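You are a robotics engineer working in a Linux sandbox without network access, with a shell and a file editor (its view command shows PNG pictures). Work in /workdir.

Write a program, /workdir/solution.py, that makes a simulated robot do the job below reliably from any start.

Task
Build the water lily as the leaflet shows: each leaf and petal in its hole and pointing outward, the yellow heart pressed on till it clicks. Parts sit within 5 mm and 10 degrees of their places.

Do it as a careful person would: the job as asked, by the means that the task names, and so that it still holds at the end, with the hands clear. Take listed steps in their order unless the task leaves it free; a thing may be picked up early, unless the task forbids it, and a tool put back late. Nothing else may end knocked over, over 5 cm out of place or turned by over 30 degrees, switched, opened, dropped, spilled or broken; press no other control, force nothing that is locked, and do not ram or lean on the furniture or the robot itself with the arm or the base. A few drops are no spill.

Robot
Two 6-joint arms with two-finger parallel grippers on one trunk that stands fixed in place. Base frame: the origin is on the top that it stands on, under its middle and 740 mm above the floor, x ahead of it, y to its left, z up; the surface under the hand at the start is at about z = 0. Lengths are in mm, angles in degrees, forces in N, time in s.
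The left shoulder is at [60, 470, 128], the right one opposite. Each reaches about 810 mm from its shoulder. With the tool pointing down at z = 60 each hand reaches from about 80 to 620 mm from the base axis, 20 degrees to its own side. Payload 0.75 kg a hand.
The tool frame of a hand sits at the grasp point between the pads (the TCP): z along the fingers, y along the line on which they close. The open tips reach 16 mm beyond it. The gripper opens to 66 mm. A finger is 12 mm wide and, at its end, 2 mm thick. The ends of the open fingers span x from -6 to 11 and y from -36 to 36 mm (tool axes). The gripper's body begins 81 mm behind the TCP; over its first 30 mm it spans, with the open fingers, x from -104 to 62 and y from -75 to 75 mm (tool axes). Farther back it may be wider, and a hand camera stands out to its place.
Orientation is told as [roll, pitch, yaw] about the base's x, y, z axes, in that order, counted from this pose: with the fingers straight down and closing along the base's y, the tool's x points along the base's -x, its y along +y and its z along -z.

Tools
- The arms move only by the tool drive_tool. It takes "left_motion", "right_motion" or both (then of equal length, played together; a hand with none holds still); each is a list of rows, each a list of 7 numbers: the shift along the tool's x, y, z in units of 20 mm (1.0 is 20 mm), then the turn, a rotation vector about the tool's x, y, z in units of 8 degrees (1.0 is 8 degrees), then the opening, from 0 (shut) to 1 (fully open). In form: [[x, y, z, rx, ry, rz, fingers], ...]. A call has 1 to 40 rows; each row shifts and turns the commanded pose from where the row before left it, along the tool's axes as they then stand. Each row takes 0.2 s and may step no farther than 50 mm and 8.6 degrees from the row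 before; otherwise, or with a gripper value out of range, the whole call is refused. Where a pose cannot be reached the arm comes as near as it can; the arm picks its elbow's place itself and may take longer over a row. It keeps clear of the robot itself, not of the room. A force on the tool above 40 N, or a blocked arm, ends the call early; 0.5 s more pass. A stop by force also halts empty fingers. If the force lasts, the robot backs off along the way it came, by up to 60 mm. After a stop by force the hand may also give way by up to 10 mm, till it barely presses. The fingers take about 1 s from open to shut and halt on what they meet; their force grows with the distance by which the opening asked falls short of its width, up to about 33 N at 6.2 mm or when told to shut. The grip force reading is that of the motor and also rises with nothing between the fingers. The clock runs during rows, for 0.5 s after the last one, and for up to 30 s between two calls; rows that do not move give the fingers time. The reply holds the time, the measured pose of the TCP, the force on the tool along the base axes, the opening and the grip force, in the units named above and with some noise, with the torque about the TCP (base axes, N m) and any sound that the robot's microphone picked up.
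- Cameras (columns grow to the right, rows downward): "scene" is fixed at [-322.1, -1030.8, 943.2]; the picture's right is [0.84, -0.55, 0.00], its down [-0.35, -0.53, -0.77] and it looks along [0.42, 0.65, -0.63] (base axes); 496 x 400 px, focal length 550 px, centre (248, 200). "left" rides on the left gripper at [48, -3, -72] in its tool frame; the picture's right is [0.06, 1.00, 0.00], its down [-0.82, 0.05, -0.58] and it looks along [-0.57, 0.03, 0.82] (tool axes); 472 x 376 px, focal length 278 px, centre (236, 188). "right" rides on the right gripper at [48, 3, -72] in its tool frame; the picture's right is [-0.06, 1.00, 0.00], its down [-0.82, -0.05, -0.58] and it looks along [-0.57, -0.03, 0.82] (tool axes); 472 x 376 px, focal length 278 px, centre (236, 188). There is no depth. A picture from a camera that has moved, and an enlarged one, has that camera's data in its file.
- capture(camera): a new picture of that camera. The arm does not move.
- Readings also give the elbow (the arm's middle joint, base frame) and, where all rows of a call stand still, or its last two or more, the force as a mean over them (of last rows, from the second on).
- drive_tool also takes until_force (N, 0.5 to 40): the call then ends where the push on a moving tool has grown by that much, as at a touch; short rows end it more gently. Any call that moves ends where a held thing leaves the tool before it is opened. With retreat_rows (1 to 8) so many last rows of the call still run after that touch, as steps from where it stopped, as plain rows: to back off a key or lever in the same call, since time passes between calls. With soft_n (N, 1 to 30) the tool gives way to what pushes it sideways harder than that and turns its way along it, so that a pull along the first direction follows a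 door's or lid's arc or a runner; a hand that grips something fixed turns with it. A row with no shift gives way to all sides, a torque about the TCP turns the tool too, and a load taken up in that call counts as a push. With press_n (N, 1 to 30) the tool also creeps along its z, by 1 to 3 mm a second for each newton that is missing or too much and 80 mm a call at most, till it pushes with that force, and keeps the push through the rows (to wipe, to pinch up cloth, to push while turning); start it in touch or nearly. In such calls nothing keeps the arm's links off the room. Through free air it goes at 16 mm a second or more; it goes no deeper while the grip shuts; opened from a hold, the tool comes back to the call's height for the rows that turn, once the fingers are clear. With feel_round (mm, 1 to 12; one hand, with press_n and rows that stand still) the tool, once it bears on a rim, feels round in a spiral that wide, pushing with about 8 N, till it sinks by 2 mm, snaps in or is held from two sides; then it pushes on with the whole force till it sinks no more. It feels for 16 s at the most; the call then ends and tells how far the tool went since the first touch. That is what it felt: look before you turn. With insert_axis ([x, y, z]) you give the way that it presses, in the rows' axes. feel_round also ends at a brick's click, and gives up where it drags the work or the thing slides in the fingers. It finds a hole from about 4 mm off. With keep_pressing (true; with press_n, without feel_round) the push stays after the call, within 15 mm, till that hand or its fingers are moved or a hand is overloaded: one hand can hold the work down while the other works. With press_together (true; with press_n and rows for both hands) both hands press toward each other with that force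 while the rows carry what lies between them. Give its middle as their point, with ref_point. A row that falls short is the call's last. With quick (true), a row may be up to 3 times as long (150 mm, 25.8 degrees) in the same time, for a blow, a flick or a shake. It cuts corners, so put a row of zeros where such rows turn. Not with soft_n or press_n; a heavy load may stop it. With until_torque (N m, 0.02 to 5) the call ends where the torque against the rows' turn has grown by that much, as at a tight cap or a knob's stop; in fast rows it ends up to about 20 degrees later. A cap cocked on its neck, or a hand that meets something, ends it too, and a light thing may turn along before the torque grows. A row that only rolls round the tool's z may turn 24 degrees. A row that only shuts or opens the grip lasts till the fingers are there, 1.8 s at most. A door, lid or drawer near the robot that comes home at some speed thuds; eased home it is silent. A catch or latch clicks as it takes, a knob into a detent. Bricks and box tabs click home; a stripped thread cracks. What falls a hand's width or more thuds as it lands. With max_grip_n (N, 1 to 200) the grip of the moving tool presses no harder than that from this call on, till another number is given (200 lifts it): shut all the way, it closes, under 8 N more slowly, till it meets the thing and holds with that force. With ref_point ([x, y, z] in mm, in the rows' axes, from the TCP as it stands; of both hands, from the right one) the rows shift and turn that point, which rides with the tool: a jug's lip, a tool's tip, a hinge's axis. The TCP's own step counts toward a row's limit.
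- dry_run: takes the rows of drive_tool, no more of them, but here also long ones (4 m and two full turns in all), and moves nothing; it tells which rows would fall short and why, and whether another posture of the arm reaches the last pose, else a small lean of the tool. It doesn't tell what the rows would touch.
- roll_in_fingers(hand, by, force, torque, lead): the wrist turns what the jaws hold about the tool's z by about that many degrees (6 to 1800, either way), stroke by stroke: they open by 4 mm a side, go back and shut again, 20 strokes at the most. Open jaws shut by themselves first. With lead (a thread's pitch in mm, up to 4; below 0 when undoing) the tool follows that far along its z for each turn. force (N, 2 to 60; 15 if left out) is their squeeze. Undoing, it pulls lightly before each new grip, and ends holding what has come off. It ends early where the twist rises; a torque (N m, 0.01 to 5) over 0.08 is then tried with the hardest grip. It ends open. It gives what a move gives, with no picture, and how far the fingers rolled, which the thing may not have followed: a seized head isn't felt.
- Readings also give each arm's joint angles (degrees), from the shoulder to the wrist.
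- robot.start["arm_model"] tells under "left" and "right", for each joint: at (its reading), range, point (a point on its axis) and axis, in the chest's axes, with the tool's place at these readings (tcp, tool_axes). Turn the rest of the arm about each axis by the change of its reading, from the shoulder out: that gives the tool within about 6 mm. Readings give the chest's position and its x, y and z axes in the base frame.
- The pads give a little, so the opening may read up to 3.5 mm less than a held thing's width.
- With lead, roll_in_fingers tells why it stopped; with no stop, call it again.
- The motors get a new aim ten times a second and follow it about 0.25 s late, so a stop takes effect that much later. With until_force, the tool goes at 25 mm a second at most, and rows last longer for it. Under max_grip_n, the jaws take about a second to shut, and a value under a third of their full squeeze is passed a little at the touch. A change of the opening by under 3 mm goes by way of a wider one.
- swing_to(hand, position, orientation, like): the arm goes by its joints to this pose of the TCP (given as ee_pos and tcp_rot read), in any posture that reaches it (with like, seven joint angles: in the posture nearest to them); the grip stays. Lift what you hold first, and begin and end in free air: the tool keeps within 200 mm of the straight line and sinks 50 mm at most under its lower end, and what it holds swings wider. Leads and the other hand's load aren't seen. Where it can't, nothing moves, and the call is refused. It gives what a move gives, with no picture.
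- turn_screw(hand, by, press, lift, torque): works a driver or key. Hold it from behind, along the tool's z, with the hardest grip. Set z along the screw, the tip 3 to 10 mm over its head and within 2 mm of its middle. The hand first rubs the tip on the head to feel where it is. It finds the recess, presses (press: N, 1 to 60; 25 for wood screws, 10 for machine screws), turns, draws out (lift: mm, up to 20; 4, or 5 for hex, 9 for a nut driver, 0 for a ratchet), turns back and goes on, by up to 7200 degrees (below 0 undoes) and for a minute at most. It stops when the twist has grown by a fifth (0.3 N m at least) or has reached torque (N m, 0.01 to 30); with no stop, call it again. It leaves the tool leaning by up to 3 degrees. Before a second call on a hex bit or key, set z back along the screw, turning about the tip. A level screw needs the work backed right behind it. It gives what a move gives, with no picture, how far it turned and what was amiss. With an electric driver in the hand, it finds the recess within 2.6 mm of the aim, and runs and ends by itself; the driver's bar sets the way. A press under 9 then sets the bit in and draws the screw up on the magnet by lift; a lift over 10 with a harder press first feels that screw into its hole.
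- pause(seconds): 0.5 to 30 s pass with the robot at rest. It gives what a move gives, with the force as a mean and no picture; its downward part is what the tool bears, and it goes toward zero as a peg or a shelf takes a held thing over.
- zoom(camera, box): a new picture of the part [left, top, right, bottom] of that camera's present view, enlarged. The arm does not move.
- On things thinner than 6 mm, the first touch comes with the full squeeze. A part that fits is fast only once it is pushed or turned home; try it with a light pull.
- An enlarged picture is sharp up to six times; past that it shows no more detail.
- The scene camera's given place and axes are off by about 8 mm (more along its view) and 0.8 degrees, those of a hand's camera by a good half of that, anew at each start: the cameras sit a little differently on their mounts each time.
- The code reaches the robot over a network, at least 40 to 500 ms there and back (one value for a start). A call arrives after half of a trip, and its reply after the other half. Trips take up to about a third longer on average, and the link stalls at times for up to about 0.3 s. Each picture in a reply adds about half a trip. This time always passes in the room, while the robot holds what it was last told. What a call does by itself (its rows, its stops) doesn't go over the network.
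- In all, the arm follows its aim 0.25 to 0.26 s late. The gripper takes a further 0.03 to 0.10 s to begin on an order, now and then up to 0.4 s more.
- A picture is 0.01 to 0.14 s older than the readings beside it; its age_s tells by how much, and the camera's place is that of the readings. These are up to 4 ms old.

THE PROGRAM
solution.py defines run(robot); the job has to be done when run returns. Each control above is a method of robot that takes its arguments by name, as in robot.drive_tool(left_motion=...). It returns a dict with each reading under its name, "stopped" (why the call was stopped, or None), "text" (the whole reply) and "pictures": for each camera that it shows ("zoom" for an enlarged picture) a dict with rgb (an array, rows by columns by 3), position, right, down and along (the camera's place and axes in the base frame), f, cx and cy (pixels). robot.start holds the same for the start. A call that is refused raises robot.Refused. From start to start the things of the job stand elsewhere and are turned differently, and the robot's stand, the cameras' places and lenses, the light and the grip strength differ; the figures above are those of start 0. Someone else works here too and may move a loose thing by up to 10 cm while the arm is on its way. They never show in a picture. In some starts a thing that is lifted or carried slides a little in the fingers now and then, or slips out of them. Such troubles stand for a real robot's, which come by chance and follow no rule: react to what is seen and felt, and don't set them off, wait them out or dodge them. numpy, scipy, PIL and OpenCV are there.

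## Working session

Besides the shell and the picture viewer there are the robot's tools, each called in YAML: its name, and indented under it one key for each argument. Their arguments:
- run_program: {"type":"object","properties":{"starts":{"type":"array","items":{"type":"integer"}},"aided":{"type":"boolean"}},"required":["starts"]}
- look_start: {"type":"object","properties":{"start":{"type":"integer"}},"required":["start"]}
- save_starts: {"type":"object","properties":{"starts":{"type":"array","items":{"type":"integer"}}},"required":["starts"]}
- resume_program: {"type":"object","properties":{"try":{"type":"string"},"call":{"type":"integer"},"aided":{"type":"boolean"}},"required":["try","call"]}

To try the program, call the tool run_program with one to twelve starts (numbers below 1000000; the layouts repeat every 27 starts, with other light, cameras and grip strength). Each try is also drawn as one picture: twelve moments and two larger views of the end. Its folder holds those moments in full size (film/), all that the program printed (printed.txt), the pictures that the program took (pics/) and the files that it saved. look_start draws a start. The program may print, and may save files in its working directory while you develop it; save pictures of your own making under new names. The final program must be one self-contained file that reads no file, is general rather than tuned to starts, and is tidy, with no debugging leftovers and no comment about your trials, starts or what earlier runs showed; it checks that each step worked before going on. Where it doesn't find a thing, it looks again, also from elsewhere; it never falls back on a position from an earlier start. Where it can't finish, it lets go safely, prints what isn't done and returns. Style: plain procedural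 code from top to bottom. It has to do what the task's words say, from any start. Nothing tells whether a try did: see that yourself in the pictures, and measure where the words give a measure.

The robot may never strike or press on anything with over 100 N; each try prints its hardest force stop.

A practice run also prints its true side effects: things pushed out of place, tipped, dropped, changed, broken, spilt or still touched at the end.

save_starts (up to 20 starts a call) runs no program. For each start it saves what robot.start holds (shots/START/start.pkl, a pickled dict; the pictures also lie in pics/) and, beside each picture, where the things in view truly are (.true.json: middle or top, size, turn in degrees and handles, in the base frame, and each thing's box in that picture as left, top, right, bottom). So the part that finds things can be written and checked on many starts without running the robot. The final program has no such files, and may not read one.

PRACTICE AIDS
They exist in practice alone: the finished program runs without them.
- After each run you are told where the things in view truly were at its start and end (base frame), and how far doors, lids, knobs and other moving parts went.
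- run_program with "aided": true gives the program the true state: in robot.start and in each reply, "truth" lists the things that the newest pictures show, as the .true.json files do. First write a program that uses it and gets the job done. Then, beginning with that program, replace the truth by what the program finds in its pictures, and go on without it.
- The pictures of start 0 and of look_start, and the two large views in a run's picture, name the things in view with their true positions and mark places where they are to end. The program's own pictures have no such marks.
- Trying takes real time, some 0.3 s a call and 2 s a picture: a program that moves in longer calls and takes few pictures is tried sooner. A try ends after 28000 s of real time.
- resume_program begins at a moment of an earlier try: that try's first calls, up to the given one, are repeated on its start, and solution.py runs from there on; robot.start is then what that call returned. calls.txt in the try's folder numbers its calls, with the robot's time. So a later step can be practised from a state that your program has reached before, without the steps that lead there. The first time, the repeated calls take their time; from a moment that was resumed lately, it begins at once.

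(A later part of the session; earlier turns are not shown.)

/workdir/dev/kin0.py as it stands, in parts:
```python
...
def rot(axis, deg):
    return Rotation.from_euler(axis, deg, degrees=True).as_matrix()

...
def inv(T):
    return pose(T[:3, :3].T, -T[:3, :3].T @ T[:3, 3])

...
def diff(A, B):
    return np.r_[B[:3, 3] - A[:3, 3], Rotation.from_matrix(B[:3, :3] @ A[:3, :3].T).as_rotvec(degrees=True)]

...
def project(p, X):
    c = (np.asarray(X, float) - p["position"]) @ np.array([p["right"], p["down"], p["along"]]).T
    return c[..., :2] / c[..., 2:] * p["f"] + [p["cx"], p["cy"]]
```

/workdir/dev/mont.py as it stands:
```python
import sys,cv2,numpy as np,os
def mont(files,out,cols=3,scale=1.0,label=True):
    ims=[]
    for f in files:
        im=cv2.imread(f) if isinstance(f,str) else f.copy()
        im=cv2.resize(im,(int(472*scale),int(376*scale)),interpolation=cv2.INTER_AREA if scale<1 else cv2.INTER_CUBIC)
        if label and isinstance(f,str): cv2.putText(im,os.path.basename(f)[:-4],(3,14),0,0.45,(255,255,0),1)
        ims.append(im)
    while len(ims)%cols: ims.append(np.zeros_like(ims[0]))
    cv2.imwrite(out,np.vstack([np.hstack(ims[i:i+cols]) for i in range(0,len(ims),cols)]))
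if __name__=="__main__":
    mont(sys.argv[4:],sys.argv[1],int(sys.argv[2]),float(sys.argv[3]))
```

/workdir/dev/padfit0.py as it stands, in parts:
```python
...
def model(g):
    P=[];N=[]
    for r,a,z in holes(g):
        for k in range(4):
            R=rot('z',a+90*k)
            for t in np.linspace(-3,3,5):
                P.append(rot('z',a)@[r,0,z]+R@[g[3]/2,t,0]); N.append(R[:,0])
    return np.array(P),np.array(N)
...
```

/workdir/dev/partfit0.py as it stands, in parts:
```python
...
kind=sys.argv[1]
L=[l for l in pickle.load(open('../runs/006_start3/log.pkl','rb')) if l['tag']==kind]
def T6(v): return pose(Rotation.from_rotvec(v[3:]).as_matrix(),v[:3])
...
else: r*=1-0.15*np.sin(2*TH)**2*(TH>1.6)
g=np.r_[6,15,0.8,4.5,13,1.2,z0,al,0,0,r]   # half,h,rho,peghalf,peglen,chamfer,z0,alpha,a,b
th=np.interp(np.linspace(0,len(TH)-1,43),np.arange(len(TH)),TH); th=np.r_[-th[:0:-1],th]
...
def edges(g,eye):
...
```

run_program:
  starts: [7,13,20]
  aided: true

```text
start 7: the program ran to its end; ended at 307 s after 238 calls; force stops 0; side effects: none; picture: runs/007_start7/film.png
truly, at the start (base frame, mm): lily pad middle [324.0, 43.0, 23.0], turned -7.0 degrees; lily leaf middle [447.0, -142.0, 5.0], turned -100.0 degrees; lily leaf middle [355.0, -281.0, 20.0], turned -32.0 degrees; lily leaf middle [447.0, -326.0, 9.0], turned -81.0 degrees; large petal middle [443.0, 333.0, 7.0], turned 126.0 degrees; large petal middle [213.0, 471.0, 3.0], turned 56.0 degrees; large petal middle [148.0, 51.0, 3.0], turned 150.0 degrees; large petal middle [474.0, 245.0, 8.0], turned -105.0 degrees; small petal middle [201.0, -92.0, 4.0], turned -129.0 degrees; small petal middle [213.0, -388.0, 8.0], turned -112.0 degrees; small petal middle [361.0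, -121.0, 4.0], turned 4.0 degrees; small petal middle [270.0, -319.0, 21.0], turned 95.0 degrees; small petal middle [379.0, -430.0, 8.0], turned 36.0 degrees; lily heart middle [151.0, 189.0, 18.0], turned -113.0 degrees; leaf board middle [345.0, -295.0, 12.0], turned -90.0 degrees; petal board middle [345.0, 275.0, 12.0], turned -90.0 degrees
truly, at the end (base frame, mm): lily pad middle [324.0, 43.0, 23.0], turned -7.0 degrees; lily leaf middle [447.0, -142.0, 5.0], turned -100.0 degrees; lily leaf middle [447.0, -326.0, 9.0], turned -81.0 degrees; large petal middle [443.0, 333.0, 7.0], turned 126.0 degrees; large petal middle [213.0, 471.0, 3.0], turned 56.0 degrees; large petal middle [188.0, 360.0, 3.0], turned 21.0 degrees; large petal middle [148.0, 51.0, 3.0], turned 150.0 degrees; large petal middle [474.0, 245.0, 8.0], turned -105.0 degrees; small petal middle [201.0, -92.0, 4.0], turned -129.0 degrees; small petal middle [213.0, -388.0, 8.0], turned -112.0 degrees; small petal middle [361.0, -121.0, 4.0], turned 4.0 degrees; small petal middle [270.0, -319.0, 21.0], turned 95.0 degrees; lily heart middle [151.0, 189.0, 18.0], turned -113.0 degrees; petal board middle [345.0, 275.0, 12.0], turned -90.0 degrees; leaf board middle [345.0, -295.0, 12.0], turned -90.0 degrees; lily leaflet middle [629.0, -10.0, 133.0], turned -89.0 degrees
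real 242.83528923988342 Tue Dec 22 13:39:53 2026

start 13: the program ran to its end; ended at 255 s after 226 calls; force stops 0; side effects: none; picture: runs/007_start13/film.png
truly, at the start (base frame, mm): lily pad middle [219.0, 5.0, 23.0], turned -6.0 degrees; lily leaf middle [72.0, -186.0, 5.0], turned 16.0 degrees; lily leaf middle [303.0, -497.0, 5.0], turned -171.0 degrees; lily leaf middle [212.0, -175.0, 9.0], turned 74.0 degrees; large petal middle [391.0, 485.0, 3.0], turned -59.0 degrees; large petal middle [286.0, 190.0, 26.0], turned 91.0 degrees; large petal middle [96.0, 218.0, 3.0], turned 58.0 degrees; large petal middle [478.0, 86.0, 3.0], turned -16.0 degrees; large petal middle [337.0, 164.0, 7.0], turned 42.0 degrees; small petal middle [405.0, -50.0, 4.0], turned 8.0 degrees; small petal middle [355.0, 65.0, 4.0], turned 38.0 degrees; small petal middle [327.0, -325.0, 12.0], turned 47.0 degrees; small petal middle [300.0, -141.0, 4.0], turned 95.0 degrees; small petal middle [208.0, -245.0, 8.0], turned -91.0 degrees; leaf board middle [345.0, -295.0, 12.0], turned -90.0 degrees; petal board middle [345.0, 275.0, 12.0], turned -90.0 degrees
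truly, at the end (base frame, mm): lily pad middle [219.0, 5.0, 23.0], turned -6.0 degrees; lily leaf middle [72.0, -186.0, 5.0], turned 16.0 degrees; lily leaf middle [303.0, -497.0, 5.0], turned -171.0 degrees; lily leaf middle [212.0, -175.0, 9.0], turned 74.0 degrees; large petal middle [391.0, 485.0, 3.0], turned -59.0 degrees; large petal middle [286.0, 190.0, 26.0], turned 91.0 degrees; large petal middle [96.0, 218.0, 3.0], turned 58.0 degrees; large petal middle [478.0, 86.0, 3.0], turned -16.0 degrees; large petal middle [337.0, 164.0, 7.0], turned 42.0 degrees; small petal middle [405.0, -50.0, 4.0], turned 8.0 degrees; small petal middle [355.0, 65.0, 4.0], turned 38.0 degrees; small petal middle [327.0, -325.0, 12.0], turned 47.0 degrees; small petal middle [300.0, -141.0, 4.0], turned 95.0 degrees; small petal middle [208.0, -245.0, 8.0], turned -91.0 degrees; petal board middle [345.0, 275.0, 12.0], turned -90.0 degrees; leaf board middle [345.0, -295.0, 12.0], turned -90.0 degrees
real 208.9888572692871 Tue Dec 22 13:39:53 2026

start 20: the program ran to its end; ended at 253 s after 232 calls; force stops 0; side effects: none; picture: runs/007_start20/film.png
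truly, at the start (base frame, mm): lily pad middle [345.0, 145.0, 23.0], turned -179.0 degrees; lily leaf middle [99.0, -158.0, 5.0], turned 34.0 degrees; lily leaf middle [300.0, -213.0, 20.0], turned -127.0 degrees; lily leaf middle [440.0, -261.0, 5.0], turned -48.0 degrees; large petal middle [386.0, 529.0, 8.0], turned -31.0 degrees; large petal middle [102.0, 140.0, 3.0], turned 91.0 degrees; large petal middle [299.0, 455.0, 18.0], turned -90.0 degrees; large petal middle [164.0, 220.0, 3.0], turned -95.0 degrees; large petal middle [260.0, 493.0, 11.0], turned -105.0 degrees; small petal middle [181.0, -315.0, 5.0], turned -139.0 degrees; small petal middle [415.0, -32.0, 4.0], turned 154.0 degrees; small petal middle [148.0, 50.0, 4.0], turned 100.0 degrees; small petal middle [177.0, -66.0, 8.0], turned -113.0 degrees; small petal middle [259.0, -312.0, 8.0], turned -51.0 degrees; lily heart middle [330.0, -20.0, 18.0], turned -146.0 degrees; leaf board middle [295.0, -195.0, 12.0], turned -90.0 degrees
truly, at the end (base frame, mm): lily pad middle [345.0, 145.0, 23.0], turned -179.0 degrees; lily leaf middle [99.0, -158.0, 5.0], turned 34.0 degrees; lily leaf middle [300.0, -213.0, 20.0], turned -127.0 degrees; large petal middle [386.0, 529.0, 8.0], turned -31.0 degrees; large petal middle [102.0, 140.0, 3.0], turned 91.0 degrees; large petal middle [299.0, 455.0, 18.0], turned -90.0 degrees; large petal middle [164.0, 220.0, 3.0], turned -95.0 degrees; large petal middle [260.0, 493.0, 11.0], turned -105.0 degrees; small petal middle [181.0, -315.0, 5.0], turned -139.0 degrees; small petal middle [415.0, -32.0, 4.0], turned 154.0 degrees; small petal middle [148.0, 50.0, 4.0], turned 100.0 degrees; small petal middle [177.0, -66.0, 8.0], turned -113.0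 degrees; small petal middle [259.0, -312.0, 8.0], turned -51.0 degrees; lily heart middle [330.0, -20.0, 18.0], turned -146.0 degrees; leaf board middle [295.0, -195.0, 12.0], turned -90.0 degrees; petal board middle [300.0, 410.0, 12.0], turned -85.0 degrees
real 209.51275157928467 Tue Dec 22 13:39:53 2026
```

```bash
head -14 /workdir/tmp/top.txt; ls /workdir/runs
```

```text
top - 13:40:14 up 17 min,  0 users,  load average: 0.61, 0.37, 0.14
Tasks: 93 total, 1 running, 92 sleep, 0 d-sleep, 0 stopped, 0 zombie
%Cpu(s):  0.0 us,  2.4 sy,  0.0 ni, 97.6 id,  0.0 wa,  0.0 hi,  0.0 si,  0.0 st 
MiB Mem :   3984.8 total,   3396.7 free,    445.4 used,    364.2 buff/cache     
MiB Swap:      0.0 total,      0.0 free,      0.0 used.   3539.4 avail Mem 

  PID USER      PR  NI    VIRT    RES    SHR S  %CPU  %MEM     TIME+ COMMAND
    1 root      10 -10   69464  15896  10008 S   0.0   0.4   0:06.46 process_a+
    2 root      20   0       0      0      0 S   0.0   0.0   0:00.00 kthreadd
    3 root      20   0       0      0      0 S   0.0   0.0   0:00.00 pool_work+
    4 root       0 -20       0      0      0 I   0.0   0.0   0:00.00 kworker/R+
    5 root       0 -20       0      0      0 I   0.0   0.0   0:00.00 kworker/R+
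    6 root       0 -20       0      0      0 I   0.0   0.0   0:00.00 kworker/R+
    7 root       0 -20       0      0      0 I   0.0   0.0   0:00.00 kworker/R+
002_start1
004_start0
005_start3
006_start3
007_start13
007_start20
007_start7
```

```bash
cd /workdir/dev; python3 -c "
import pickle,cv2
from mont import mont
L=[l for l in pickle.load(open('../runs/007_start7/log.pkl','rb'))]
G=[l for l in L if l['tag']=='gripper']
f=lambda i,j:G[i]['pics'][j]['rgb'][::-1,::-1,::-1].copy()
mont([f(0,0),f(0,1),f(0,2),f(1,1),f(2,1),f(2,2)]+[[l for l in L if l['tag']==t][k]['pics'][0]['rgb'][...,::-1] for t,k in (('petal board',0),('petal board',1),('leaf board',-1))],'../tmp/m.png',3,1.3)
"
```

```text
(no output)
```

View /workdir/tmp/m.png

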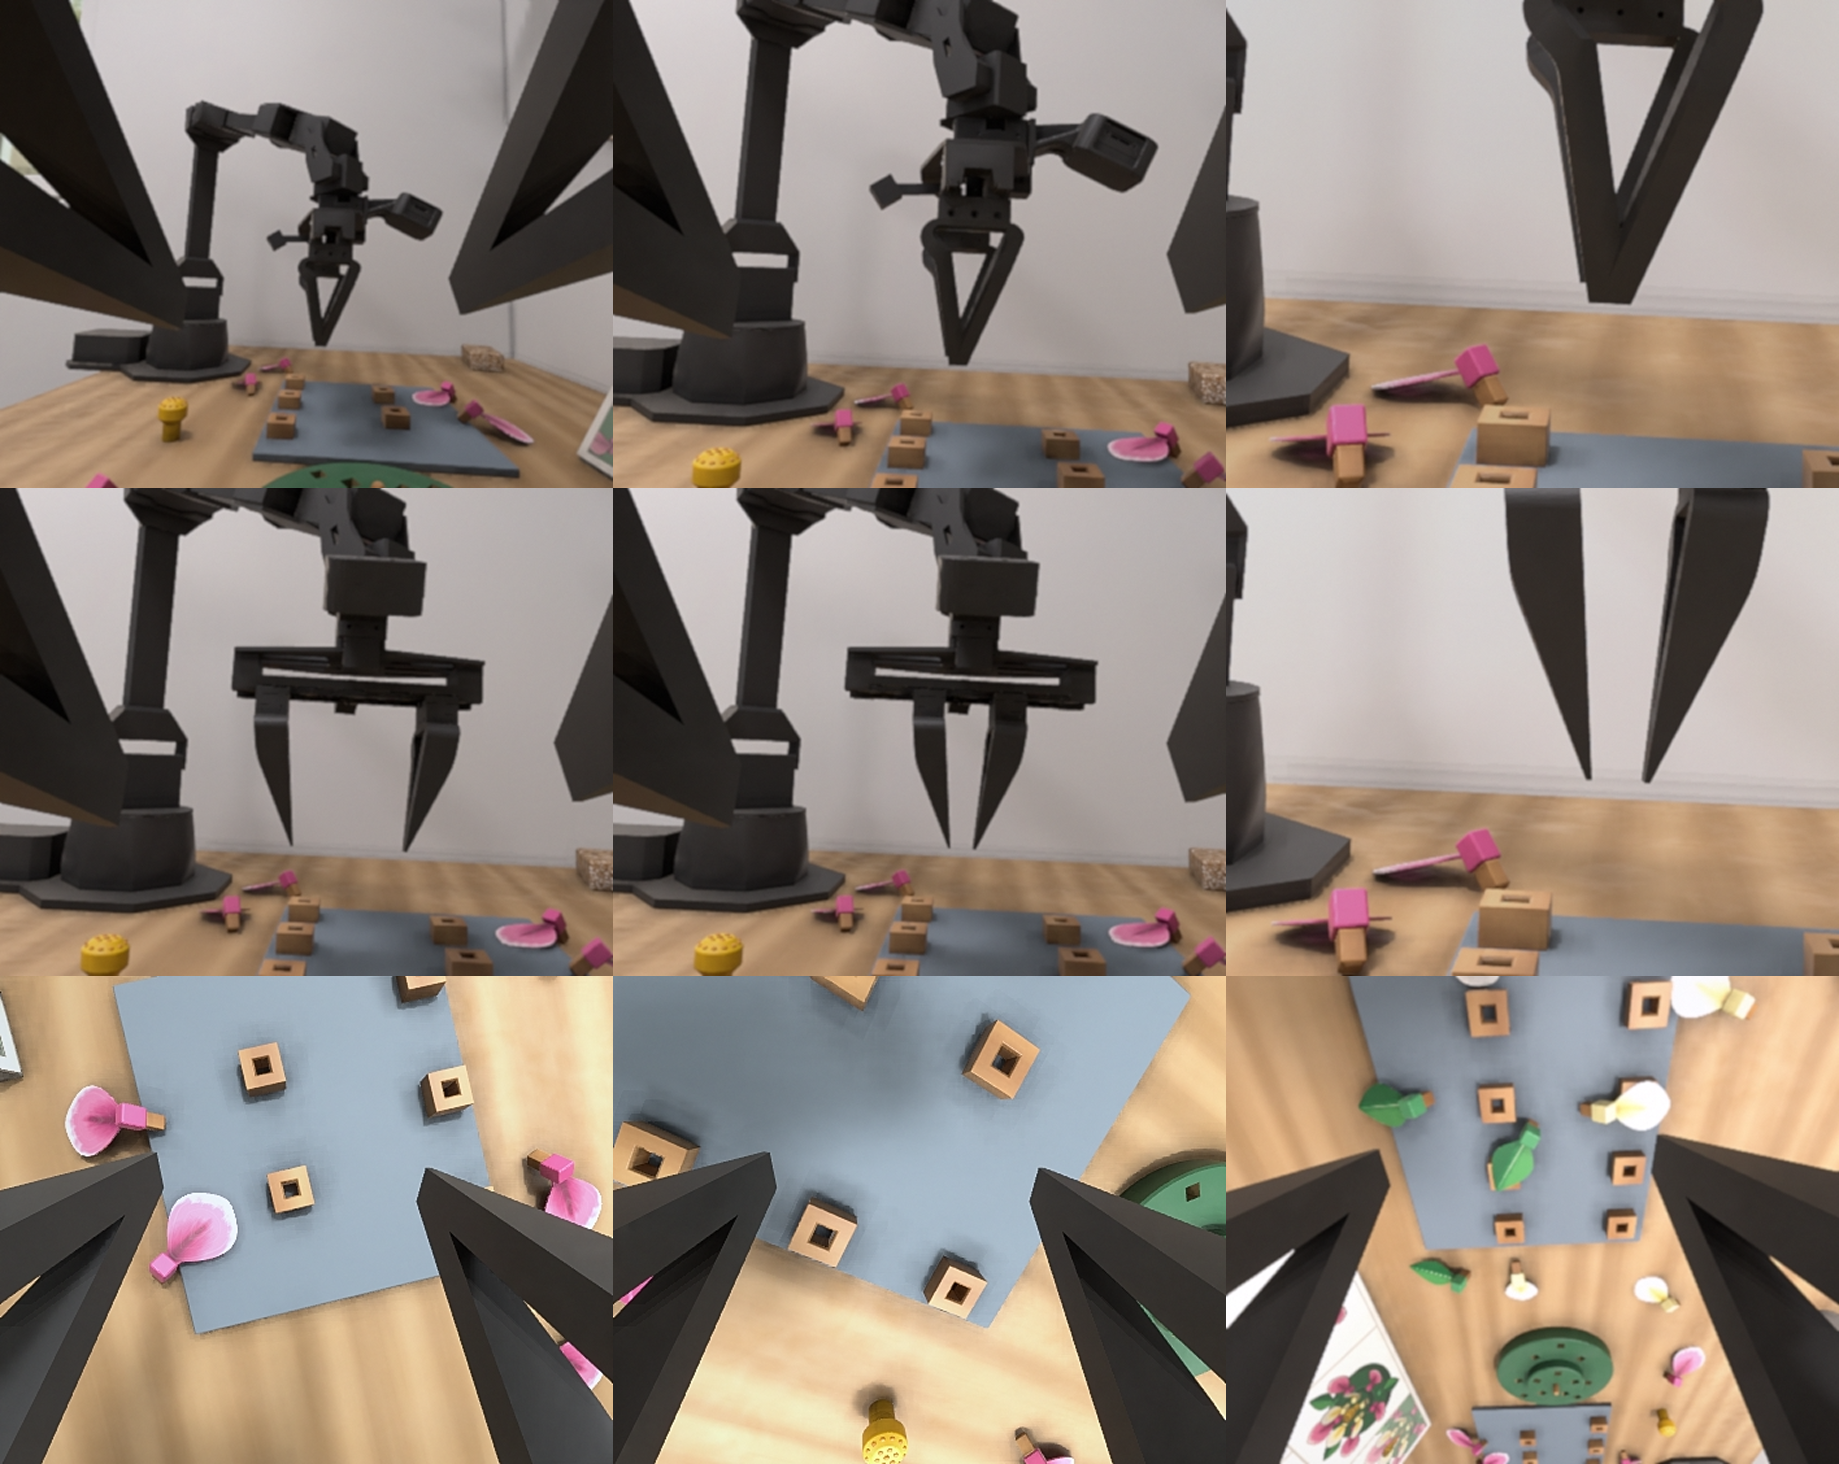

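```bash
cd /workdir/dev; export OMP_NUM_THREADS=1 OPENBLAS_NUM_THREADS=1
sed -i "s/if l\['tag'\]==kind\]/if l['tag']==kind]\nif kind=='small': L=[l for i,l in enumerate(L) if i not in (0,4,7,14)]/; s/^z0=3;/z0={'leaf':2,'large':7.5,'small':10}[kind];/; s/g=np.r_\[6,15,0.8,4.5,13,1.2/g=np.r_[6.3,14.5,1.1,4.4,13.2,1.2/" partfit0.py
(python3 partfit0.py leaf & python3 partfit0.py small; python3 partfit0.py large; wait)
cat > rect.py <<'EOF'
from kin0 import *
from mont import mont
L=pickle.load(open('../runs/007_start7/log.pkl','rb'))
ims=[]
for name in ('petal board','leaf board'):
    c=[l for l in L if l['tag']==name]; c.sort(key=lambda l:-l['pics'][0]['position'][2])
    for l in c[:2]:
        t=l['truth'][name]; p=l['pics'][0]
        g=np.mgrid[-160:160:.5,-160:160:.5]; P=np.stack([g[1],-g[0],g[0]*0+23],-1)@rot('z',t['yaw']).T+[t['centre'][0],t['centre'][1],0]
        u=project(p,P).astype(np.float32)-.5; ims.append(cv2.remap(p['rgb'][...,::-1],u[...,0],u[...,1],cv2.INTER_CUBIC))
cv2.imwrite('../tmp/m.png',cv2.resize(np.hstack(ims),None,fx=.75,fy=.75))
EOF
python3 rect.py
```

```text
small [ 6.3  14.7   2.34  4.33 12.29  1.23 10.36  0.84 -0.2   0.31 18.31 17.98 17.41 17.   16.98 17.37 17.56 17.48 17.13 16.97 17.31 18.   18.97 19.91 20.49] 0.0459703836364468
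[-17.48   7.26  11.65] [17.48 32.71 40.01]
leaf [ 6.3  14.48  1.71  4.33 12.88  1.21  2.31  0.1  -0.12 -0.07 25.67 24.11 21.3  18.76 16.8  15.79 15.53 16.28 17.82 18.65 19.47 20.46 21.71 23.05 25.35] 0.04252513522900166
[-16.85   8.4    2.53] [16.85 58.72  7.33]
large [ 6.3  14.45  1.78  4.26 12.85  1.21  7.92  0.45  0.23 -0.17 24.52 24.06 23.34 22.81 22.85 23.24 23.14 22.45 21.37 20.66 20.67 21.23 22.24 23.28 24.64] 0.037689494005310104
[-22.66   8.81   9.39] [22.66 52.47 30.56]
```

View /workdir/tmp/m.png

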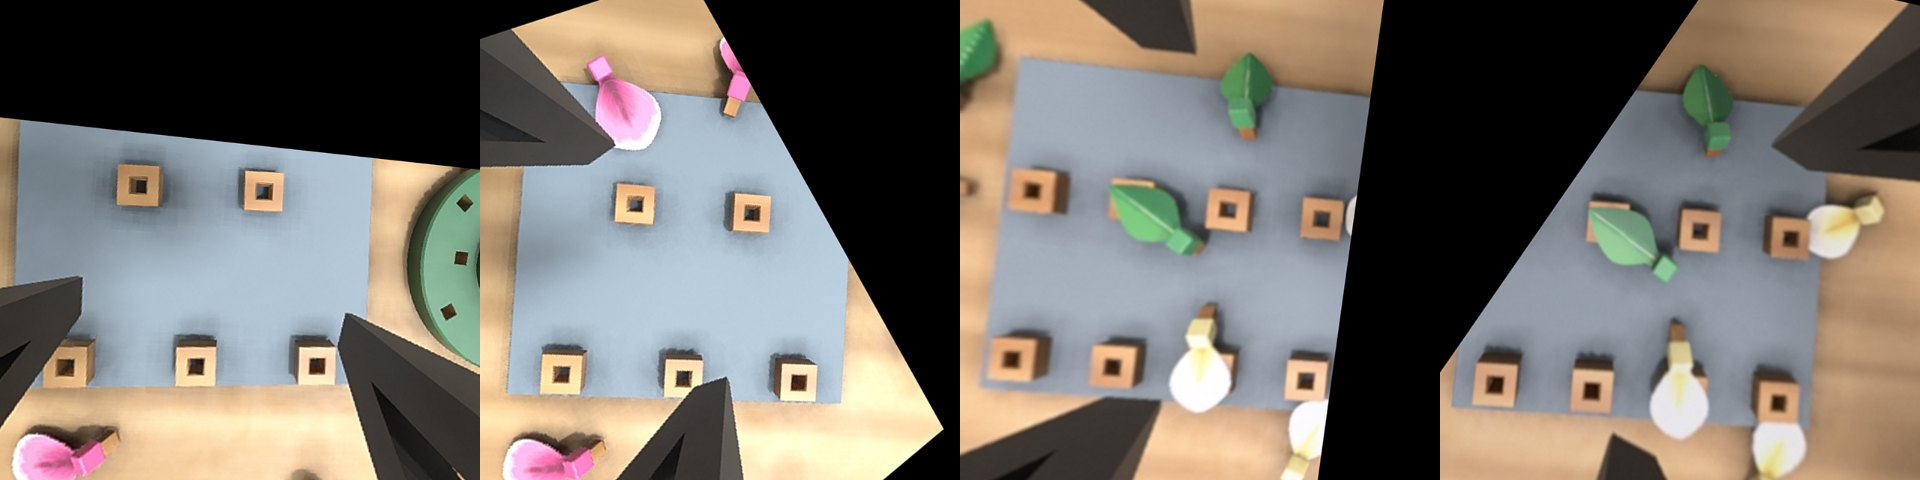

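```bash
mkdir -p /workdir/src; cd /workdir/src; cat > a_base.py <<'EOF'
"""Builds the water lily: three leaves, five large petals, five small petals, then the heart.

Things are found by fitting their edges to the pictures. Lengths are in mm, angles in degrees,
and poses are 4 x 4 matrices in the base frame unless a name says otherwise.
"""
from functools import lru_cache
from types import SimpleNamespace as Record

import cv2
import numpy as np
from scipy.optimize import least_squares
from scipy.spatial.transform import Rotation

# ---------------------------------------------------------------- geometry

UP = np.array([0.0, 0.0, 1.0])


def turn(axes, degrees):
    return Rotation.from_euler(axes, degrees, degrees=True).as_matrix()


def pose(rotation=np.eye(3), place=(0, 0, 0)):
    """One pose, or a stack of them."""
    out = np.zeros(np.broadcast_shapes(np.shape(rotation)[:-2], np.shape(place)[:-1]) + (4, 4))
    out[..., :3, :3], out[..., :3, 3], out[..., 3, 3] = rotation, place, 1
    return out


def shift(x, y, z):
    return pose(place=(x, y, z))


def inverse(frame):
    return np.linalg.inv(frame)


def moved(frame, points):
    """Points of a frame, or of a stack of frames, in the parent's axes."""
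    points = np.asarray(points, float)
    if points.ndim == 1:
        return frame[..., :3, :3] @ points + frame[..., :3, 3]
    return points @ np.swapaxes(frame[..., :3, :3], -1, -2) + frame[..., None, :3, 3]


def from_step(step):
    return pose(cv2.Rodrigues(np.radians(step[3:]))[0], step[:3])


def to_step(frame):
    """Shift and rotation vector of a pose."""
    spin = Rotation.from_matrix(frame[..., :3, :3]).as_rotvec(degrees=True)
    return np.concatenate([frame[..., :3, 3], spin], -1)


def length(vectors):
    return np.linalg.norm(vectors, axis=-1)


def unit(vectors):
    return vectors / (length(vectors)[..., None] + 1e-12)


def angle(a, b):
    return np.degrees(np.arccos(np.clip((unit(a) * unit(b)).sum(-1), -1, 1)))


def aligning(a, b):
    """The smallest rotation that takes direction a to direction b."""
    return Rotation.align_vectors([b], [a])[0].as_matrix()


def heading(vector):
    return np.degrees(np.arctan2(vector[..., 1], vector[..., 0]))


def flat_pose(x, y, yaw):
    return pose(turn("z", yaw), (x, y, 0))


def flattened(frame):
    return flat_pose(*frame[:2, 3], heading(frame[:3, 0]))


def ring(radius, z, count):
    around = np.arange(count) * 2 * np.pi / count
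    return np.c_[radius * np.cos(around), radius * np.sin(around), np.full(count, float(z))]


def grid(*axes):
    return np.stack(np.meshgrid(*axes, indexing="ij"), -1).reshape(-1, len(axes)).astype(float)


EOF
cat > c_vision.py <<'EOF'
# ---------------------------------------------------------------- fitting edges to pictures

OPPONENTS = np.float32([[1.5, -1.5, 0], [0.5, 0.5, -1], [0.25, 0.25, 0.25]])


def make_view(picture, camera):
    """A picture, its camera's pose, and how strongly its colour changes in each direction."""
    rgb = cv2.GaussianBlur(picture["rgb"].astype(np.float32), (0, 0), 0.8)
    colours = cv2.transform(rgb, OPPONENTS)
    gain = 20 / (cv2.GaussianBlur(rgb.mean(2), (0, 0), 5)[..., None] + 40)
    dx, dy = cv2.Sobel(colours, -1, 1, 0) * gain, cv2.Sobel(colours, -1, 0, 1) * gain
    change = np.dstack([(dx * dx).sum(2), (dx * dy).sum(2), (dy * dy).sum(2)])
    centre = np.array([picture["cx"], picture["cy"]]) - 0.5
    return Record(rgb=rgb, change=change, f=picture["f"], centre=centre, camera=camera,
                  hidden=np.zeros(rgb.shape[:2], np.uint8))


def pixels(view, points):
    local = moved(inverse(view.camera), points)
    return local[..., :2] / np.maximum(local[..., 2:], 1) * view.f + view.centre


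def on_plane(view, pixel, z):
    """Where the rays through pixels meet a level plane."""
    flat = (np.asarray(pixel) - view.centre) / view.f
    ray = np.concatenate([flat, np.ones_like(flat[..., :1])], -1) @ view.camera[:3, :3].T
    return view.camera[:3, 3] + ray * (z - view.camera[2, 3]) / np.minimum(ray[..., 2:], -1e-3)


def in_sight(view, pixel):
    height, width = view.hidden.shape
    col, row = np.rint(pixel[..., 0]).astype(int), np.rint(pixel[..., 1]).astype(int)
    inside = (col > 2) & (col < width - 3) & (row > 2) & (row < height - 3)
    return inside & (view.hidden[row * inside, col * inside] == 0)


def hide(view, points, margin):
    """Marks what a convex body covers in the view, and a margin in mm round it."""
    local = moved(inverse(view.camera), points)
    ahead = local[:, 2] > 4
    if ahead.sum() > 2:
        hull = cv2.convexHull(pixels(view, points[ahead]).round().astype(np.int32))
        cv2.fillConvexPoly(view.hidden, hull, 1)
        cv2.polylines(view.hidden, [hull], True, 1, 1 + int(2 * margin * view.f / local[:, 2].max()))


def strength_across(change, nx, ny):
    across = change[..., 0] * nx * nx + 2 * change[..., 1] * nx * ny + change[..., 2] * ny * ny
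    along = change[..., 0] + change[..., 2] - across
    return np.sqrt(np.maximum(across - 2 * along, 0))


def match_edges(view, frame, edges, reach):
    """For each model edge point in sight, the offset to the best picture edge within reach (mm)."""
    relative = inverse(view.camera) @ frame
    points, tangents, weights = edges(-relative[:3, 3] @ relative[:3, :3])
    local = moved(relative, points)
    pixel = local[:, :2] / np.maximum(local[:, 2:], 1) * view.f + view.centre
    keep = in_sight(view, pixel) & (local[:, 2] > 20)
    if keep.sum() < 3:
        return None
    points, local, pixel, weights = points[keep], local[keep], pixel[keep], weights[keep]
    along = tangents[keep] @ relative[:3, :3].T
    flat = local[:, :2] / local[:, 2:]
    along = along[:, :2] - flat * along[:, 2:]
    weights = weights * np.minimum(1.5 * length(along), 1)
    normal = unit(along[:, ::-1] * [1, -1])
    scale = view.f / np.median(local[:, 2])
    span = max(reach * scale, 2.0)
    steps = np.linspace(-span, span, 2 * int(np.clip(span, 4, 30)) + 1)
    probe = (pixel[:, None] + steps[:, None] * normal[:, None]).astype(np.float32)
    change = cv2.remap(view.change, probe, None, cv2.INTER_LINEAR)
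    strength = strength_across(change, normal[:, :1], normal[:, 1:])
    before, middle, after = strength[:, :-2], strength[:, 1:-1], strength[:, 2:]
    peaks = (middle >= before) & (middle > after) & (cv2.remap(view.hidden, probe, None, 0)[:, 1:-1] == 0)
    best = np.arange(len(pixel)), (peaks * middle / (middle + 8) * (1 - 0.5 * (steps[1:-1] / span) ** 2)).argmax(1)
    bend = np.minimum(before[best] + after[best] - 2 * middle[best], -1e-6)
    offset = steps[best[1] + 1] + (steps[1] - steps[0]) * np.clip((before[best] - after[best]) / bend / 2, -0.5, 0.5)
    sure = peaks[best] * middle[best] ** 2 / (middle[best] ** 2 + 6)
    push = np.c_[normal, -(normal * flat).sum(1)] * (view.f / scale / local[:, 2:]) @ relative[:3, :3]
    return Record(offset=offset / scale, slope=np.c_[push, np.radians(np.cross(points, push))],
                  weight=weights, sure=sure, span=span / scale, pixel=1 / scale)


def fit_edges(views, frame, edges, reaches, prior=None, slack=(30, 30, 30, 30, 30, 30)):
    """Moves a pose till its edges lie on the pictures' edges, held to a prior pose by the slack.

    Gives the pose, the share of the edges in sight that were met, their amount, and how firmly
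    the pictures fix each direction.
    """
    prior = frame if prior is None else prior
    hold = np.diag(1 / np.square(np.array(slack, float))) if np.ndim(slack) == 1 else slack
    met = amount = 0.0
    firmness = np.zeros((6, 6))
    for reach in reaches:
        firmness, pull = np.zeros((6, 6)), np.zeros(6)
        met = amount = 0.0
        for view in views:
            match = match_edges(view, frame, edges, reach)
            if match:
                trust = match.weight * match.sure / (1 + (match.offset / (0.3 * match.span)) ** 2)
                weighted = match.slope.T * trust / (0.5 * match.span) ** 2
                firmness += weighted @ match.slope
                pull += weighted @ match.offset
                near = np.exp(-0.5 * (match.offset / max(0.25, match.pixel)) ** 2)
                met += (match.weight * match.sure * near).sum()
                amount += match.weight.sum()
        gap = inverse(frame) @ prior
        back = np.r_[gap[:3, 3], np.degrees(cv2.Rodrigues(gap[:3, :3])[0][:, 0])]
        frame = frame @ from_step(np.linalg.solve(firmness + hold, pull + hold @ back))
    return Record(pose=frame, share=met / max(amount, 1e-6), amount=amount, firmness=firmness)


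def slide_over(view, points, tangents, weights, cell, reach, spots=None, colour=None):
    """Slides many guesses (edge points in the base frame) over the view by up to reach (mm).

    Spots are points that should show the colour. Gives each guess's best score and its shift.
    """
    depth = np.median(moved(inverse(view.camera), points[:, 0])[:, 2])
    size = max(cell * view.f / depth, 1.0)
    radius = int(reach * view.f / depth / size) + 1
    layers = []
    for direction in np.arange(8) * np.pi / 8:
        strength = strength_across(view.change, float(np.cos(direction)), float(np.sin(direction))) ** 2
        layers.append(cv2.dilate(strength / (strength + 25), np.ones((int(size) | 1,) * 2)))
    layers.append(layers[0] if colour is None else colour)
    planes = []
    for layer in layers:
        layer = np.where(view.hidden, np.float32(0.25), layer)
        small = cv2.resize(layer, None, fx=1 / size, fy=1 / size, interpolation=cv2.INTER_AREA)
        small = np.maximum(small, 0.6 * cv2.dilate(small, np.ones((3, 3))))
        planes.append(np.pad(small * 100, 2 * radius + 1, constant_values=25).astype(np.uint8))
    windows = np.lib.stride_tricks.sliding_window_view(np.array(planes), (2 * radius + 1,) * 2, (1, 2))
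    pixel = pixels(view, points)
    layer = np.rint(heading(pixels(view, points + tangents) - pixel) / 22.5 + 4).astype(int) % 8
    weights = weights / weights.sum(1, keepdims=True)
    if spots is not None:
        pixel = np.concatenate([pixel, pixels(view, spots)], 1)
        layer = np.c_[layer, np.full(spots.shape[:2], 8)]
        weights = np.c_[weights, np.full(spots.shape[:2], 0.5 / spots.shape[1])]
    index = np.rint((pixel + 0.5) / size - 0.5).astype(int) + radius + 1
    index = np.clip(index, 0, [windows.shape[2] - 1, windows.shape[1] - 1])
    scores, places = [], []
    for first in range(0, len(pixel), 40):
        some = slice(first, first + 40)
        cut = windows[layer[some], index[some, :, 1], index[some, :, 0]]
        total = (np.float32(weights[some, None]) @ cut.reshape(*cut.shape[:2], -1).astype(np.float32))[:, 0]
        scores.append(total.max(1) / 100)
        places.append(total.argmax(1))
    row, col = np.divmod(np.concatenate(places), 2 * radius + 1)
    return np.concatenate(scores), (np.c_[col, row] - radius) * size * depth / view.f @ view.camera[:3, :2].T


EOF
cd ../dev; cat > common.py <<'EOF'
import os
os.environ["OMP_NUM_THREADS"]=os.environ["OPENBLAS_NUM_THREADS"]="1"
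import glob,pickle,sys,time,json
for _f in sorted(glob.glob('/workdir/src/[a-y]_*.py')): exec(compile(open(_f).read(),_f,'exec'))
from mont import mont
np.set_printoptions(precision=2,suppress=True,linewidth=200)
def cam_of(p):
    u,_,v=np.linalg.svd(np.array([p["right"],p["down"],p["along"]],float).T); return pose(u@v,p["position"])
def draw(view,items,scale=1):
    im=cv2.resize(np.clip(view.rgb[...,::-1],0,255).astype(np.uint8),None,fx=scale,fy=scale)
    cs,_=cv2.findContours(cv2.resize(view.hidden,None,fx=scale,fy=scale),cv2.RETR_LIST,cv2.CHAIN_APPROX_SIMPLE); cv2.drawContours(im,cs,-1,(0,160,255),1)
    for (T,e),col in zip(items,[(255,0,0),(0,0,255),(255,255,0)]*20):
        P=e(moved(inverse(T),view.camera[:3,3]))[0] if callable(e) else e
        for u in (pixels(view,moved(T,P))+.5)*scale-.5: cv2.circle(im,(int(round(u[0])),int(round(u[1]))),1,col,-1)
    return im
EOF
cat > fingerfit.py <<'EOF'
from common import *
# finger silhouettes: 3D lines in tool frame, from start pictures and openings
L=[l for l in pickle.load(open('../runs/006_start3/log.pkl','rb')) if l['tag']=='fingers']
NOM={h:pose(turn('xyz',[-35.08,0,90-3.45*s]),[47.6,-2.4*s,-71.4]) for h,s in (('left',1),('right',-1))}
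sets=[]
for h in ('left','right'):
    sets.append((h,[(l['r'][h+'_opening'],make_view(p,np.eye(4))) for l in L if l['hand']==h and l['r'][h+'_opening']>5 for p in (l['full'],l['zoom'][0])]))
for s in list(range(29))+[54]:
    d=pickle.load(open(f'../shots/{s}/start.pkl','rb'))
    for h in ('left','right'): sets.append((h,[(d[h+'_opening'],make_view(d['pictures'][h],np.eye(4)))]))
# lines: outer front edge, inner back edge, tip edge
g=np.array([10,1.8, 17,19.5, -2,0, -25,1.4, 16.])
def lines(g,o):
    P=[];D=[]
    for s in (-1,1):
        for a,b,ts in (([g[0],g[1],g[8]],[g[2],g[3],-36],np.linspace(.03,.7,14)),([g[4],g[5],g[8]],[g[6],g[7],-36],np.linspace(.03,.95,14)),([g[0],g[5],g[8]],[g[4],g[5],g[8]],np.linspace(.15,.85,6)),([g[0],g[5],g[8]],[g[0],g[1],g[8]],np.linspace(.35,.65,2))):
            a=(np.array(a)+[0,o/2,0])*[1,s,1]; b=(np.array(b)+[0,o/2,0])*[1,s,1]
            P+=[a+(b-a)*t for t in ts]; D+=[unit(b-a)]*len(ts)
    return np.array(P),np.array(D),np.ones(len(P))
Ts=[]
for h,vs in sets:
    o,v=vs[0]; best=None
    for dz in (-6,0,6):
        T=shift(0,0,dz)@inverse(NOM[h]); P,D,w=lines(g,o)
        near=P[:,2]>-5
        sc,sh=slide_over(v,moved(T,P[near])[None],(D[near]@T[:3,:3].T)[None],w[near][None],1,14)
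        f=fit_edges([v],shift(*sh[0])@T,lambda e:lines(g,o),(3,3,2,2,1,1,.5),T,(5,5,5,.5,.5,.5))
        if best is None or f.share>best.share: best=f
    Ts.append(best.pose)
g0=g.copy()
for it,reach in enumerate((2,2,1.5,1,1,1,.5,.5,.5,.5)):
    N=len(g); H=np.zeros((N+6*len(sets),)*2); b=np.zeros(len(H))
    for i,(h,vs) in enumerate(sets):
        idx=np.r_[np.arange(N),N+6*i+np.arange(6)]
        for o,v in vs:
            m=match_edges(v,Ts[i],lambda e:lines(g,o),reach)
            P=lines(g,o)[0]; keep=in_sight(v,pixels(v,moved(Ts[i],P)))&(moved(Ts[i],P)[:,2]>20)
            J=np.c_[np.array([((lines(g+np.eye(N)[k],o)[0]-P)[keep]*m.slope[:,:3]).sum(1) for k in range(N)]).T,m.slope]
            w=m.sure/(1+(m.offset/.15)**2)/.1**2
            H[np.ix_(idx,idx)]+=(J.T*w)@J; b[idx]+=(J.T*w)@m.offset
        hold=np.diag(1/np.array([3,3,3,.3,.3,.3])**2); H[np.ix_(idx[N:],idx[N:])]+=hold; b[idx[N:]]+=hold@to_step(inverse(Ts[i])@inverse(NOM[h]))
    H[:N,:N]+=np.eye(N)*.1; b[:N]+=.1*(g0-g)
    dx=np.linalg.solve(H,b); g+=dx[:N]; Ts=[T@from_step(dx[N+6*i:N+6*i+6]) for i,T in enumerate(Ts)]
print(g,np.sqrt(np.diag(np.linalg.inv(H)))[:N])
E=np.array([to_step(inverse(NOM[h])@inverse(T)) for (h,_),T in zip(sets,Ts)]); print(E.mean(0),E.std(0),abs(E).max(0)); print(E[:2],E[8:10])
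print(np.array([fit_edges([vs[0][1]],T,lambda e:lines(g,vs[0][0]),(.5,)).share for (h,vs),T in zip(sets,Ts)]))
mont([draw(sets[i][1][j][1],[(Ts[i],lines(g,sets[i][1][j][0])[0])]) for i,j in ((0,1),(0,8),(1,7),(20,0))],'../tmp/m.png',4,1)
EOF
python3 fingerfit.py
```

```text
[  8.03   1.55  20.83  17.6   -0.95  -0.1  -26.31   1.41  17.7 ] [0.37 0.04 0.39 0.34 0.37 0.02 0.46 0.08 0.38]
[ 0.92 -0.01 -0.04 -0.01  0.09 -0.13] [2.88 2.48 5.16 0.55 0.32 0.49] [ 7.17  5.83 11.37  2.69  1.23  1.53]
[[-2.86 -1.12 -2.96 -2.69  0.44 -0.2 ]
 [ 4.19  2.55 -4.19  0.31  1.23 -0.46]] [[-2.5   1.69 -3.05 -0.53  0.21  0.15]
 [ 6.11  1.56 -2.14 -0.07 -0.05 -0.73]]
[0.3  0.38 0.63 0.65 0.47 0.65 0.63 0.62 0.29 0.4  0.66 0.65 0.44 0.65 0.51 0.65 0.65 0.63 0.67 0.66 0.68 0.66 0.6  0.43 0.65 0.65 0.51 0.64 0.66 0.66 0.66 0.64 0.68 0.65 0.27 0.62 0.71 0.66 0.66
 0.69 0.67 0.42 0.54 0.67 0.67 0.65 0.25 0.58 0.62 0.57 0.43 0.64 0.29 0.43 0.67 0.65 0.45 0.34 0.38 0.39 0.38 0.64]
```

View /workdir/tmp/m.png

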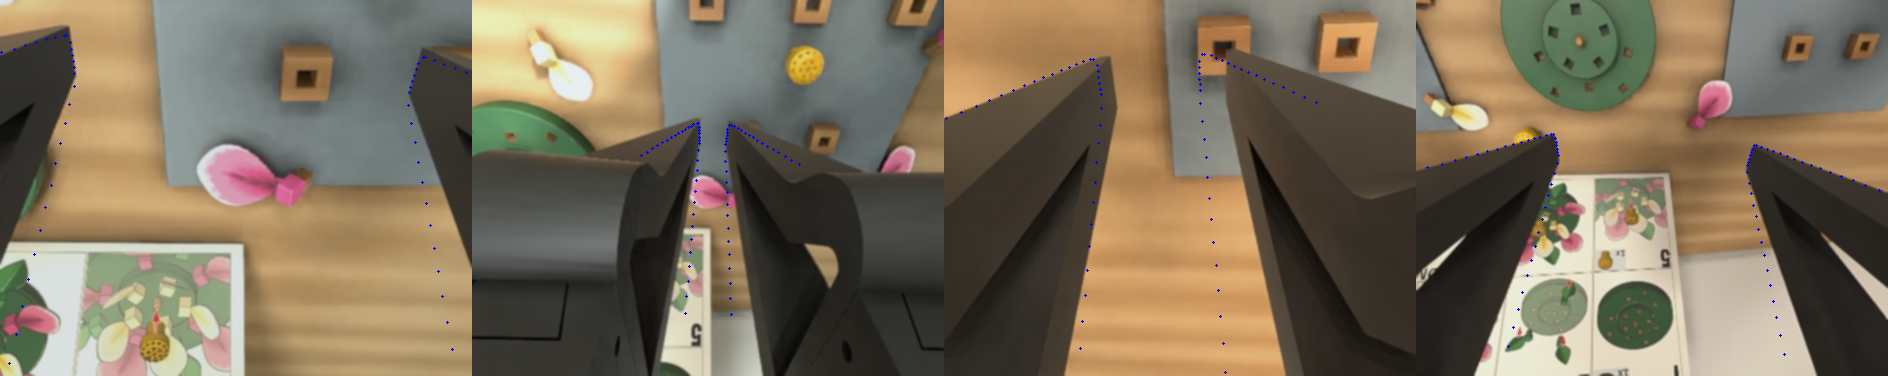

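```bash
cd /workdir/dev; sed -i 's/g=np.array(\[10,1.8, 17,19.5, -2,0, -25,1.4, 16.\])/g=np.array([8.5,1.6, 20,17.6, -1,0, -25,4.3, 17.])/; s/for dz in (-6,0,6)/for dz in (-12,-8,-4,0,4,8,12)/' fingerfit.py; python3 fingerfit.py
```

```text
[  9.01   1.57  19.24  25.12  -0.84  -0.14 -19.99   5.24  16.14] [0.37 0.03 0.38 0.23 0.37 0.01 0.4  0.04 0.38]
[ 0.77 -0.02 -0.   -0.02  0.06  0.03] [2.95 2.99 5.28 0.24 0.33 0.27] [ 7.32  7.3  10.95  0.55  0.84  0.7 ]
[[-3.27  5.04 -2.76 -0.08  0.59  0.07]
 [ 2.56  0.71  5.5   0.25 -0.3  -0.24]] [[-3.32  5.05 -2.73 -0.05  0.6   0.06]
 [ 2.69  0.53  6.16  0.21 -0.37 -0.26]]
[0.92 0.85 0.93 0.97 0.95 0.95 0.94 0.97 0.89 0.93 0.95 0.98 0.97 0.98 0.93 0.94 0.96 0.96 0.92 0.98 0.98 0.99 0.93 0.96 0.97 0.98 0.96 0.95 0.98 0.98 0.99 0.97 0.97 0.96 0.94 0.98 0.96 0.98 0.98
 0.98 0.95 0.98 0.9  0.96 0.91 0.93 0.95 0.96 0.91 0.94 0.97 0.97 0.94 0.98 0.96 0.98 0.93 0.95 0.94 0.97 0.98 0.99]
```

View /workdir/tmp/m.png

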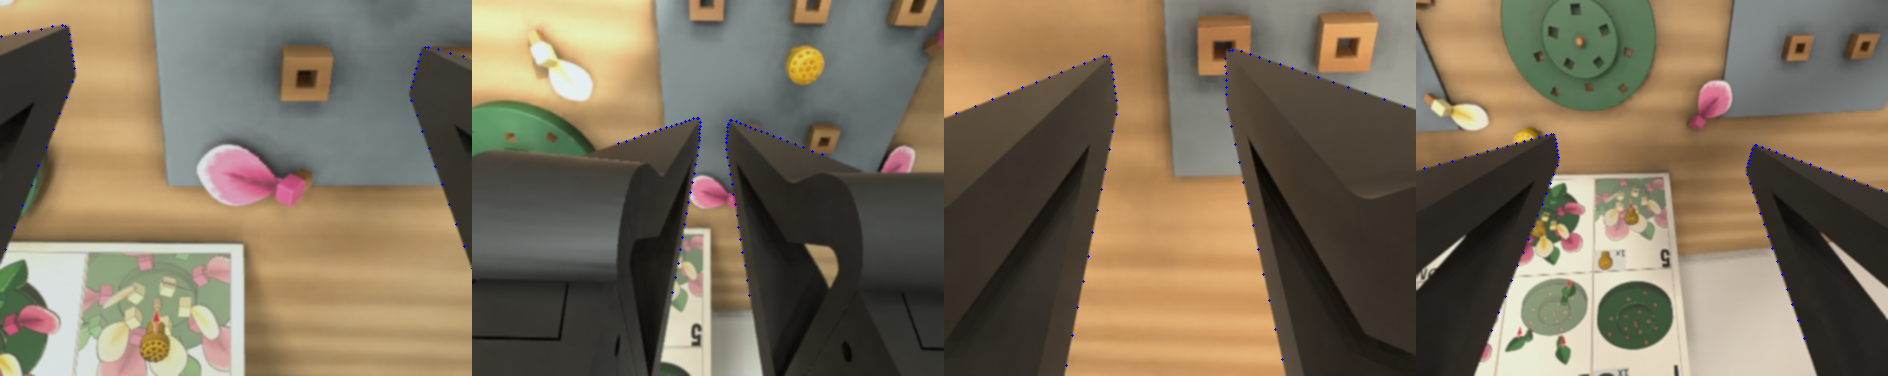

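```bash
cd /workdir/dev; python3 - <<'EOF'
import pickle,numpy as np
for k in ('leaf','large','small'):
    g,Ts,O,F=pickle.load(open(f'fit_{k}.pkl','rb'))
    s=np.r_[0,np.cumsum(np.linalg.norm(np.diff(F,axis=0),axis=1))]
    n=int(round(s[-1]/3.6)); t=(np.arange(n)+.5)/n*s[-1]
    P=np.array([np.interp(t,s,F[:,i]) for i in range(3)]).T
    print(f'    "{k}":',[tuple(round(float(x),2) for x in p) for p in P],',')
EOF
cat > shapefit.py <<'EOF'
from common import *
def shapefit(g,sets,model,reaches,gs=3.):
    """sets: list of [views,T,prior,slack]; model(g,eye)->P,D,w,vis"""
    g=np.array(g,float); g0=g.copy(); N=len(g)
    for reach in reaches:
        H=np.zeros((N+6*len(sets),)*2); b=np.zeros(len(H)); errs=[]
        for i,(vs,T,prior,slack) in enumerate(sets):
            idx=np.r_[np.arange(N),N+6*i+np.arange(6)]
            for v in vs:
                eye=moved(inverse(T),v.camera[:3,3]); P,D,w,vis=model(g,eye)
                vis=vis&in_sight(v,pixels(v,moved(T,P)))&(moved(inverse(v.camera)@T,P)[:,2]>20)
                m=match_edges(v,T,lambda e:(P[vis],D[vis],w[vis]),reach)
                if not m: continue
                J=np.c_[np.array([((model(g+np.eye(N)[k]*1e-3,eye)[0]-P)[vis]*1e3*m.slope[:,:3]).sum(1) for k in range(N)]).T,m.slope]
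                w=m.weight*m.sure/(1+(m.offset/(.3*m.span))**2)/(.5*m.span)**2; errs+=list(m.offset[m.sure>.5]/m.pixel)
                H[np.ix_(idx,idx)]+=(J.T*w)@J; b[idx]+=(J.T*w)@m.offset
            hold=np.diag(1/np.array(slack,float)**2); H[np.ix_(idx[N:],idx[N:])]+=hold; b[idx[N:]]+=hold@to_step(inverse(T)@prior)
        H[:N,:N]+=np.eye(N)/gs**2; b[:N]+=(g0-g)/gs**2
        dx=np.linalg.solve(H,b); g+=dx[:N]
        for i,s in enumerate(sets): s[1]=s[1]@from_step(dx[N+6*i:N+6*i+6])
    print(g,'\n+-',np.sqrt(np.diag(np.linalg.inv(H)))[:N],'med px',np.median(np.abs(errs)))
    return g
EOF
```

```text
    "leaf": [(1.56, 58.0, 7.25), (3.9, 55.4, 6.97), (6.02, 52.62, 6.68), (8.14, 49.83, 6.4), (10.16, 46.97, 6.11), (11.99, 43.99, 5.82), (13.57, 40.87, 5.51), (14.91, 37.64, 5.21), (16.0, 34.31, 4.89), (16.71, 30.89, 4.57), (16.77, 27.4, 4.25), (15.94, 24.01, 3.94), (14.35, 20.9, 3.66), (12.3, 18.06, 3.4), (10.08, 15.35, 3.16), (7.75, 12.74, 2.92), (5.62, 9.97, 2.67)] ,
    "large": [(1.84, 52.31, 30.49), (5.35, 51.31, 30.01), (8.64, 49.79, 29.28), (11.76, 48.0, 28.43), (14.72, 46.02, 27.49), (17.48, 43.8, 26.43), (19.83, 41.23, 25.21), (21.54, 38.28, 23.81), (22.48, 35.06, 22.28), (22.63, 31.73, 20.7), (21.98, 28.46, 19.13), (20.65, 25.36, 17.63), (18.89, 22.44, 16.21), (16.84, 19.68, 14.86), (14.52, 17.1, 13.58), (11.98, 14.71, 12.39), (9.37, 12.37, 11.21), (6.75, 10.05, 10.03)] ,
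    "small": [(1.81, 32.57, 39.84), (5.21, 31.68, 38.86), (8.35, 30.42, 37.45), (11.26, 28.95, 35.79), (13.9, 27.28, 33.89), (15.97, 25.29, 31.63), (17.17, 23.03, 29.03), (17.48, 20.63, 26.29), (16.83, 18.26, 23.6), (15.49, 16.0, 21.05), (13.7, 13.86, 18.68), (11.54, 11.86, 16.5), (9.12, 9.99, 14.5), (6.59, 8.17, 12.59)] ,
```

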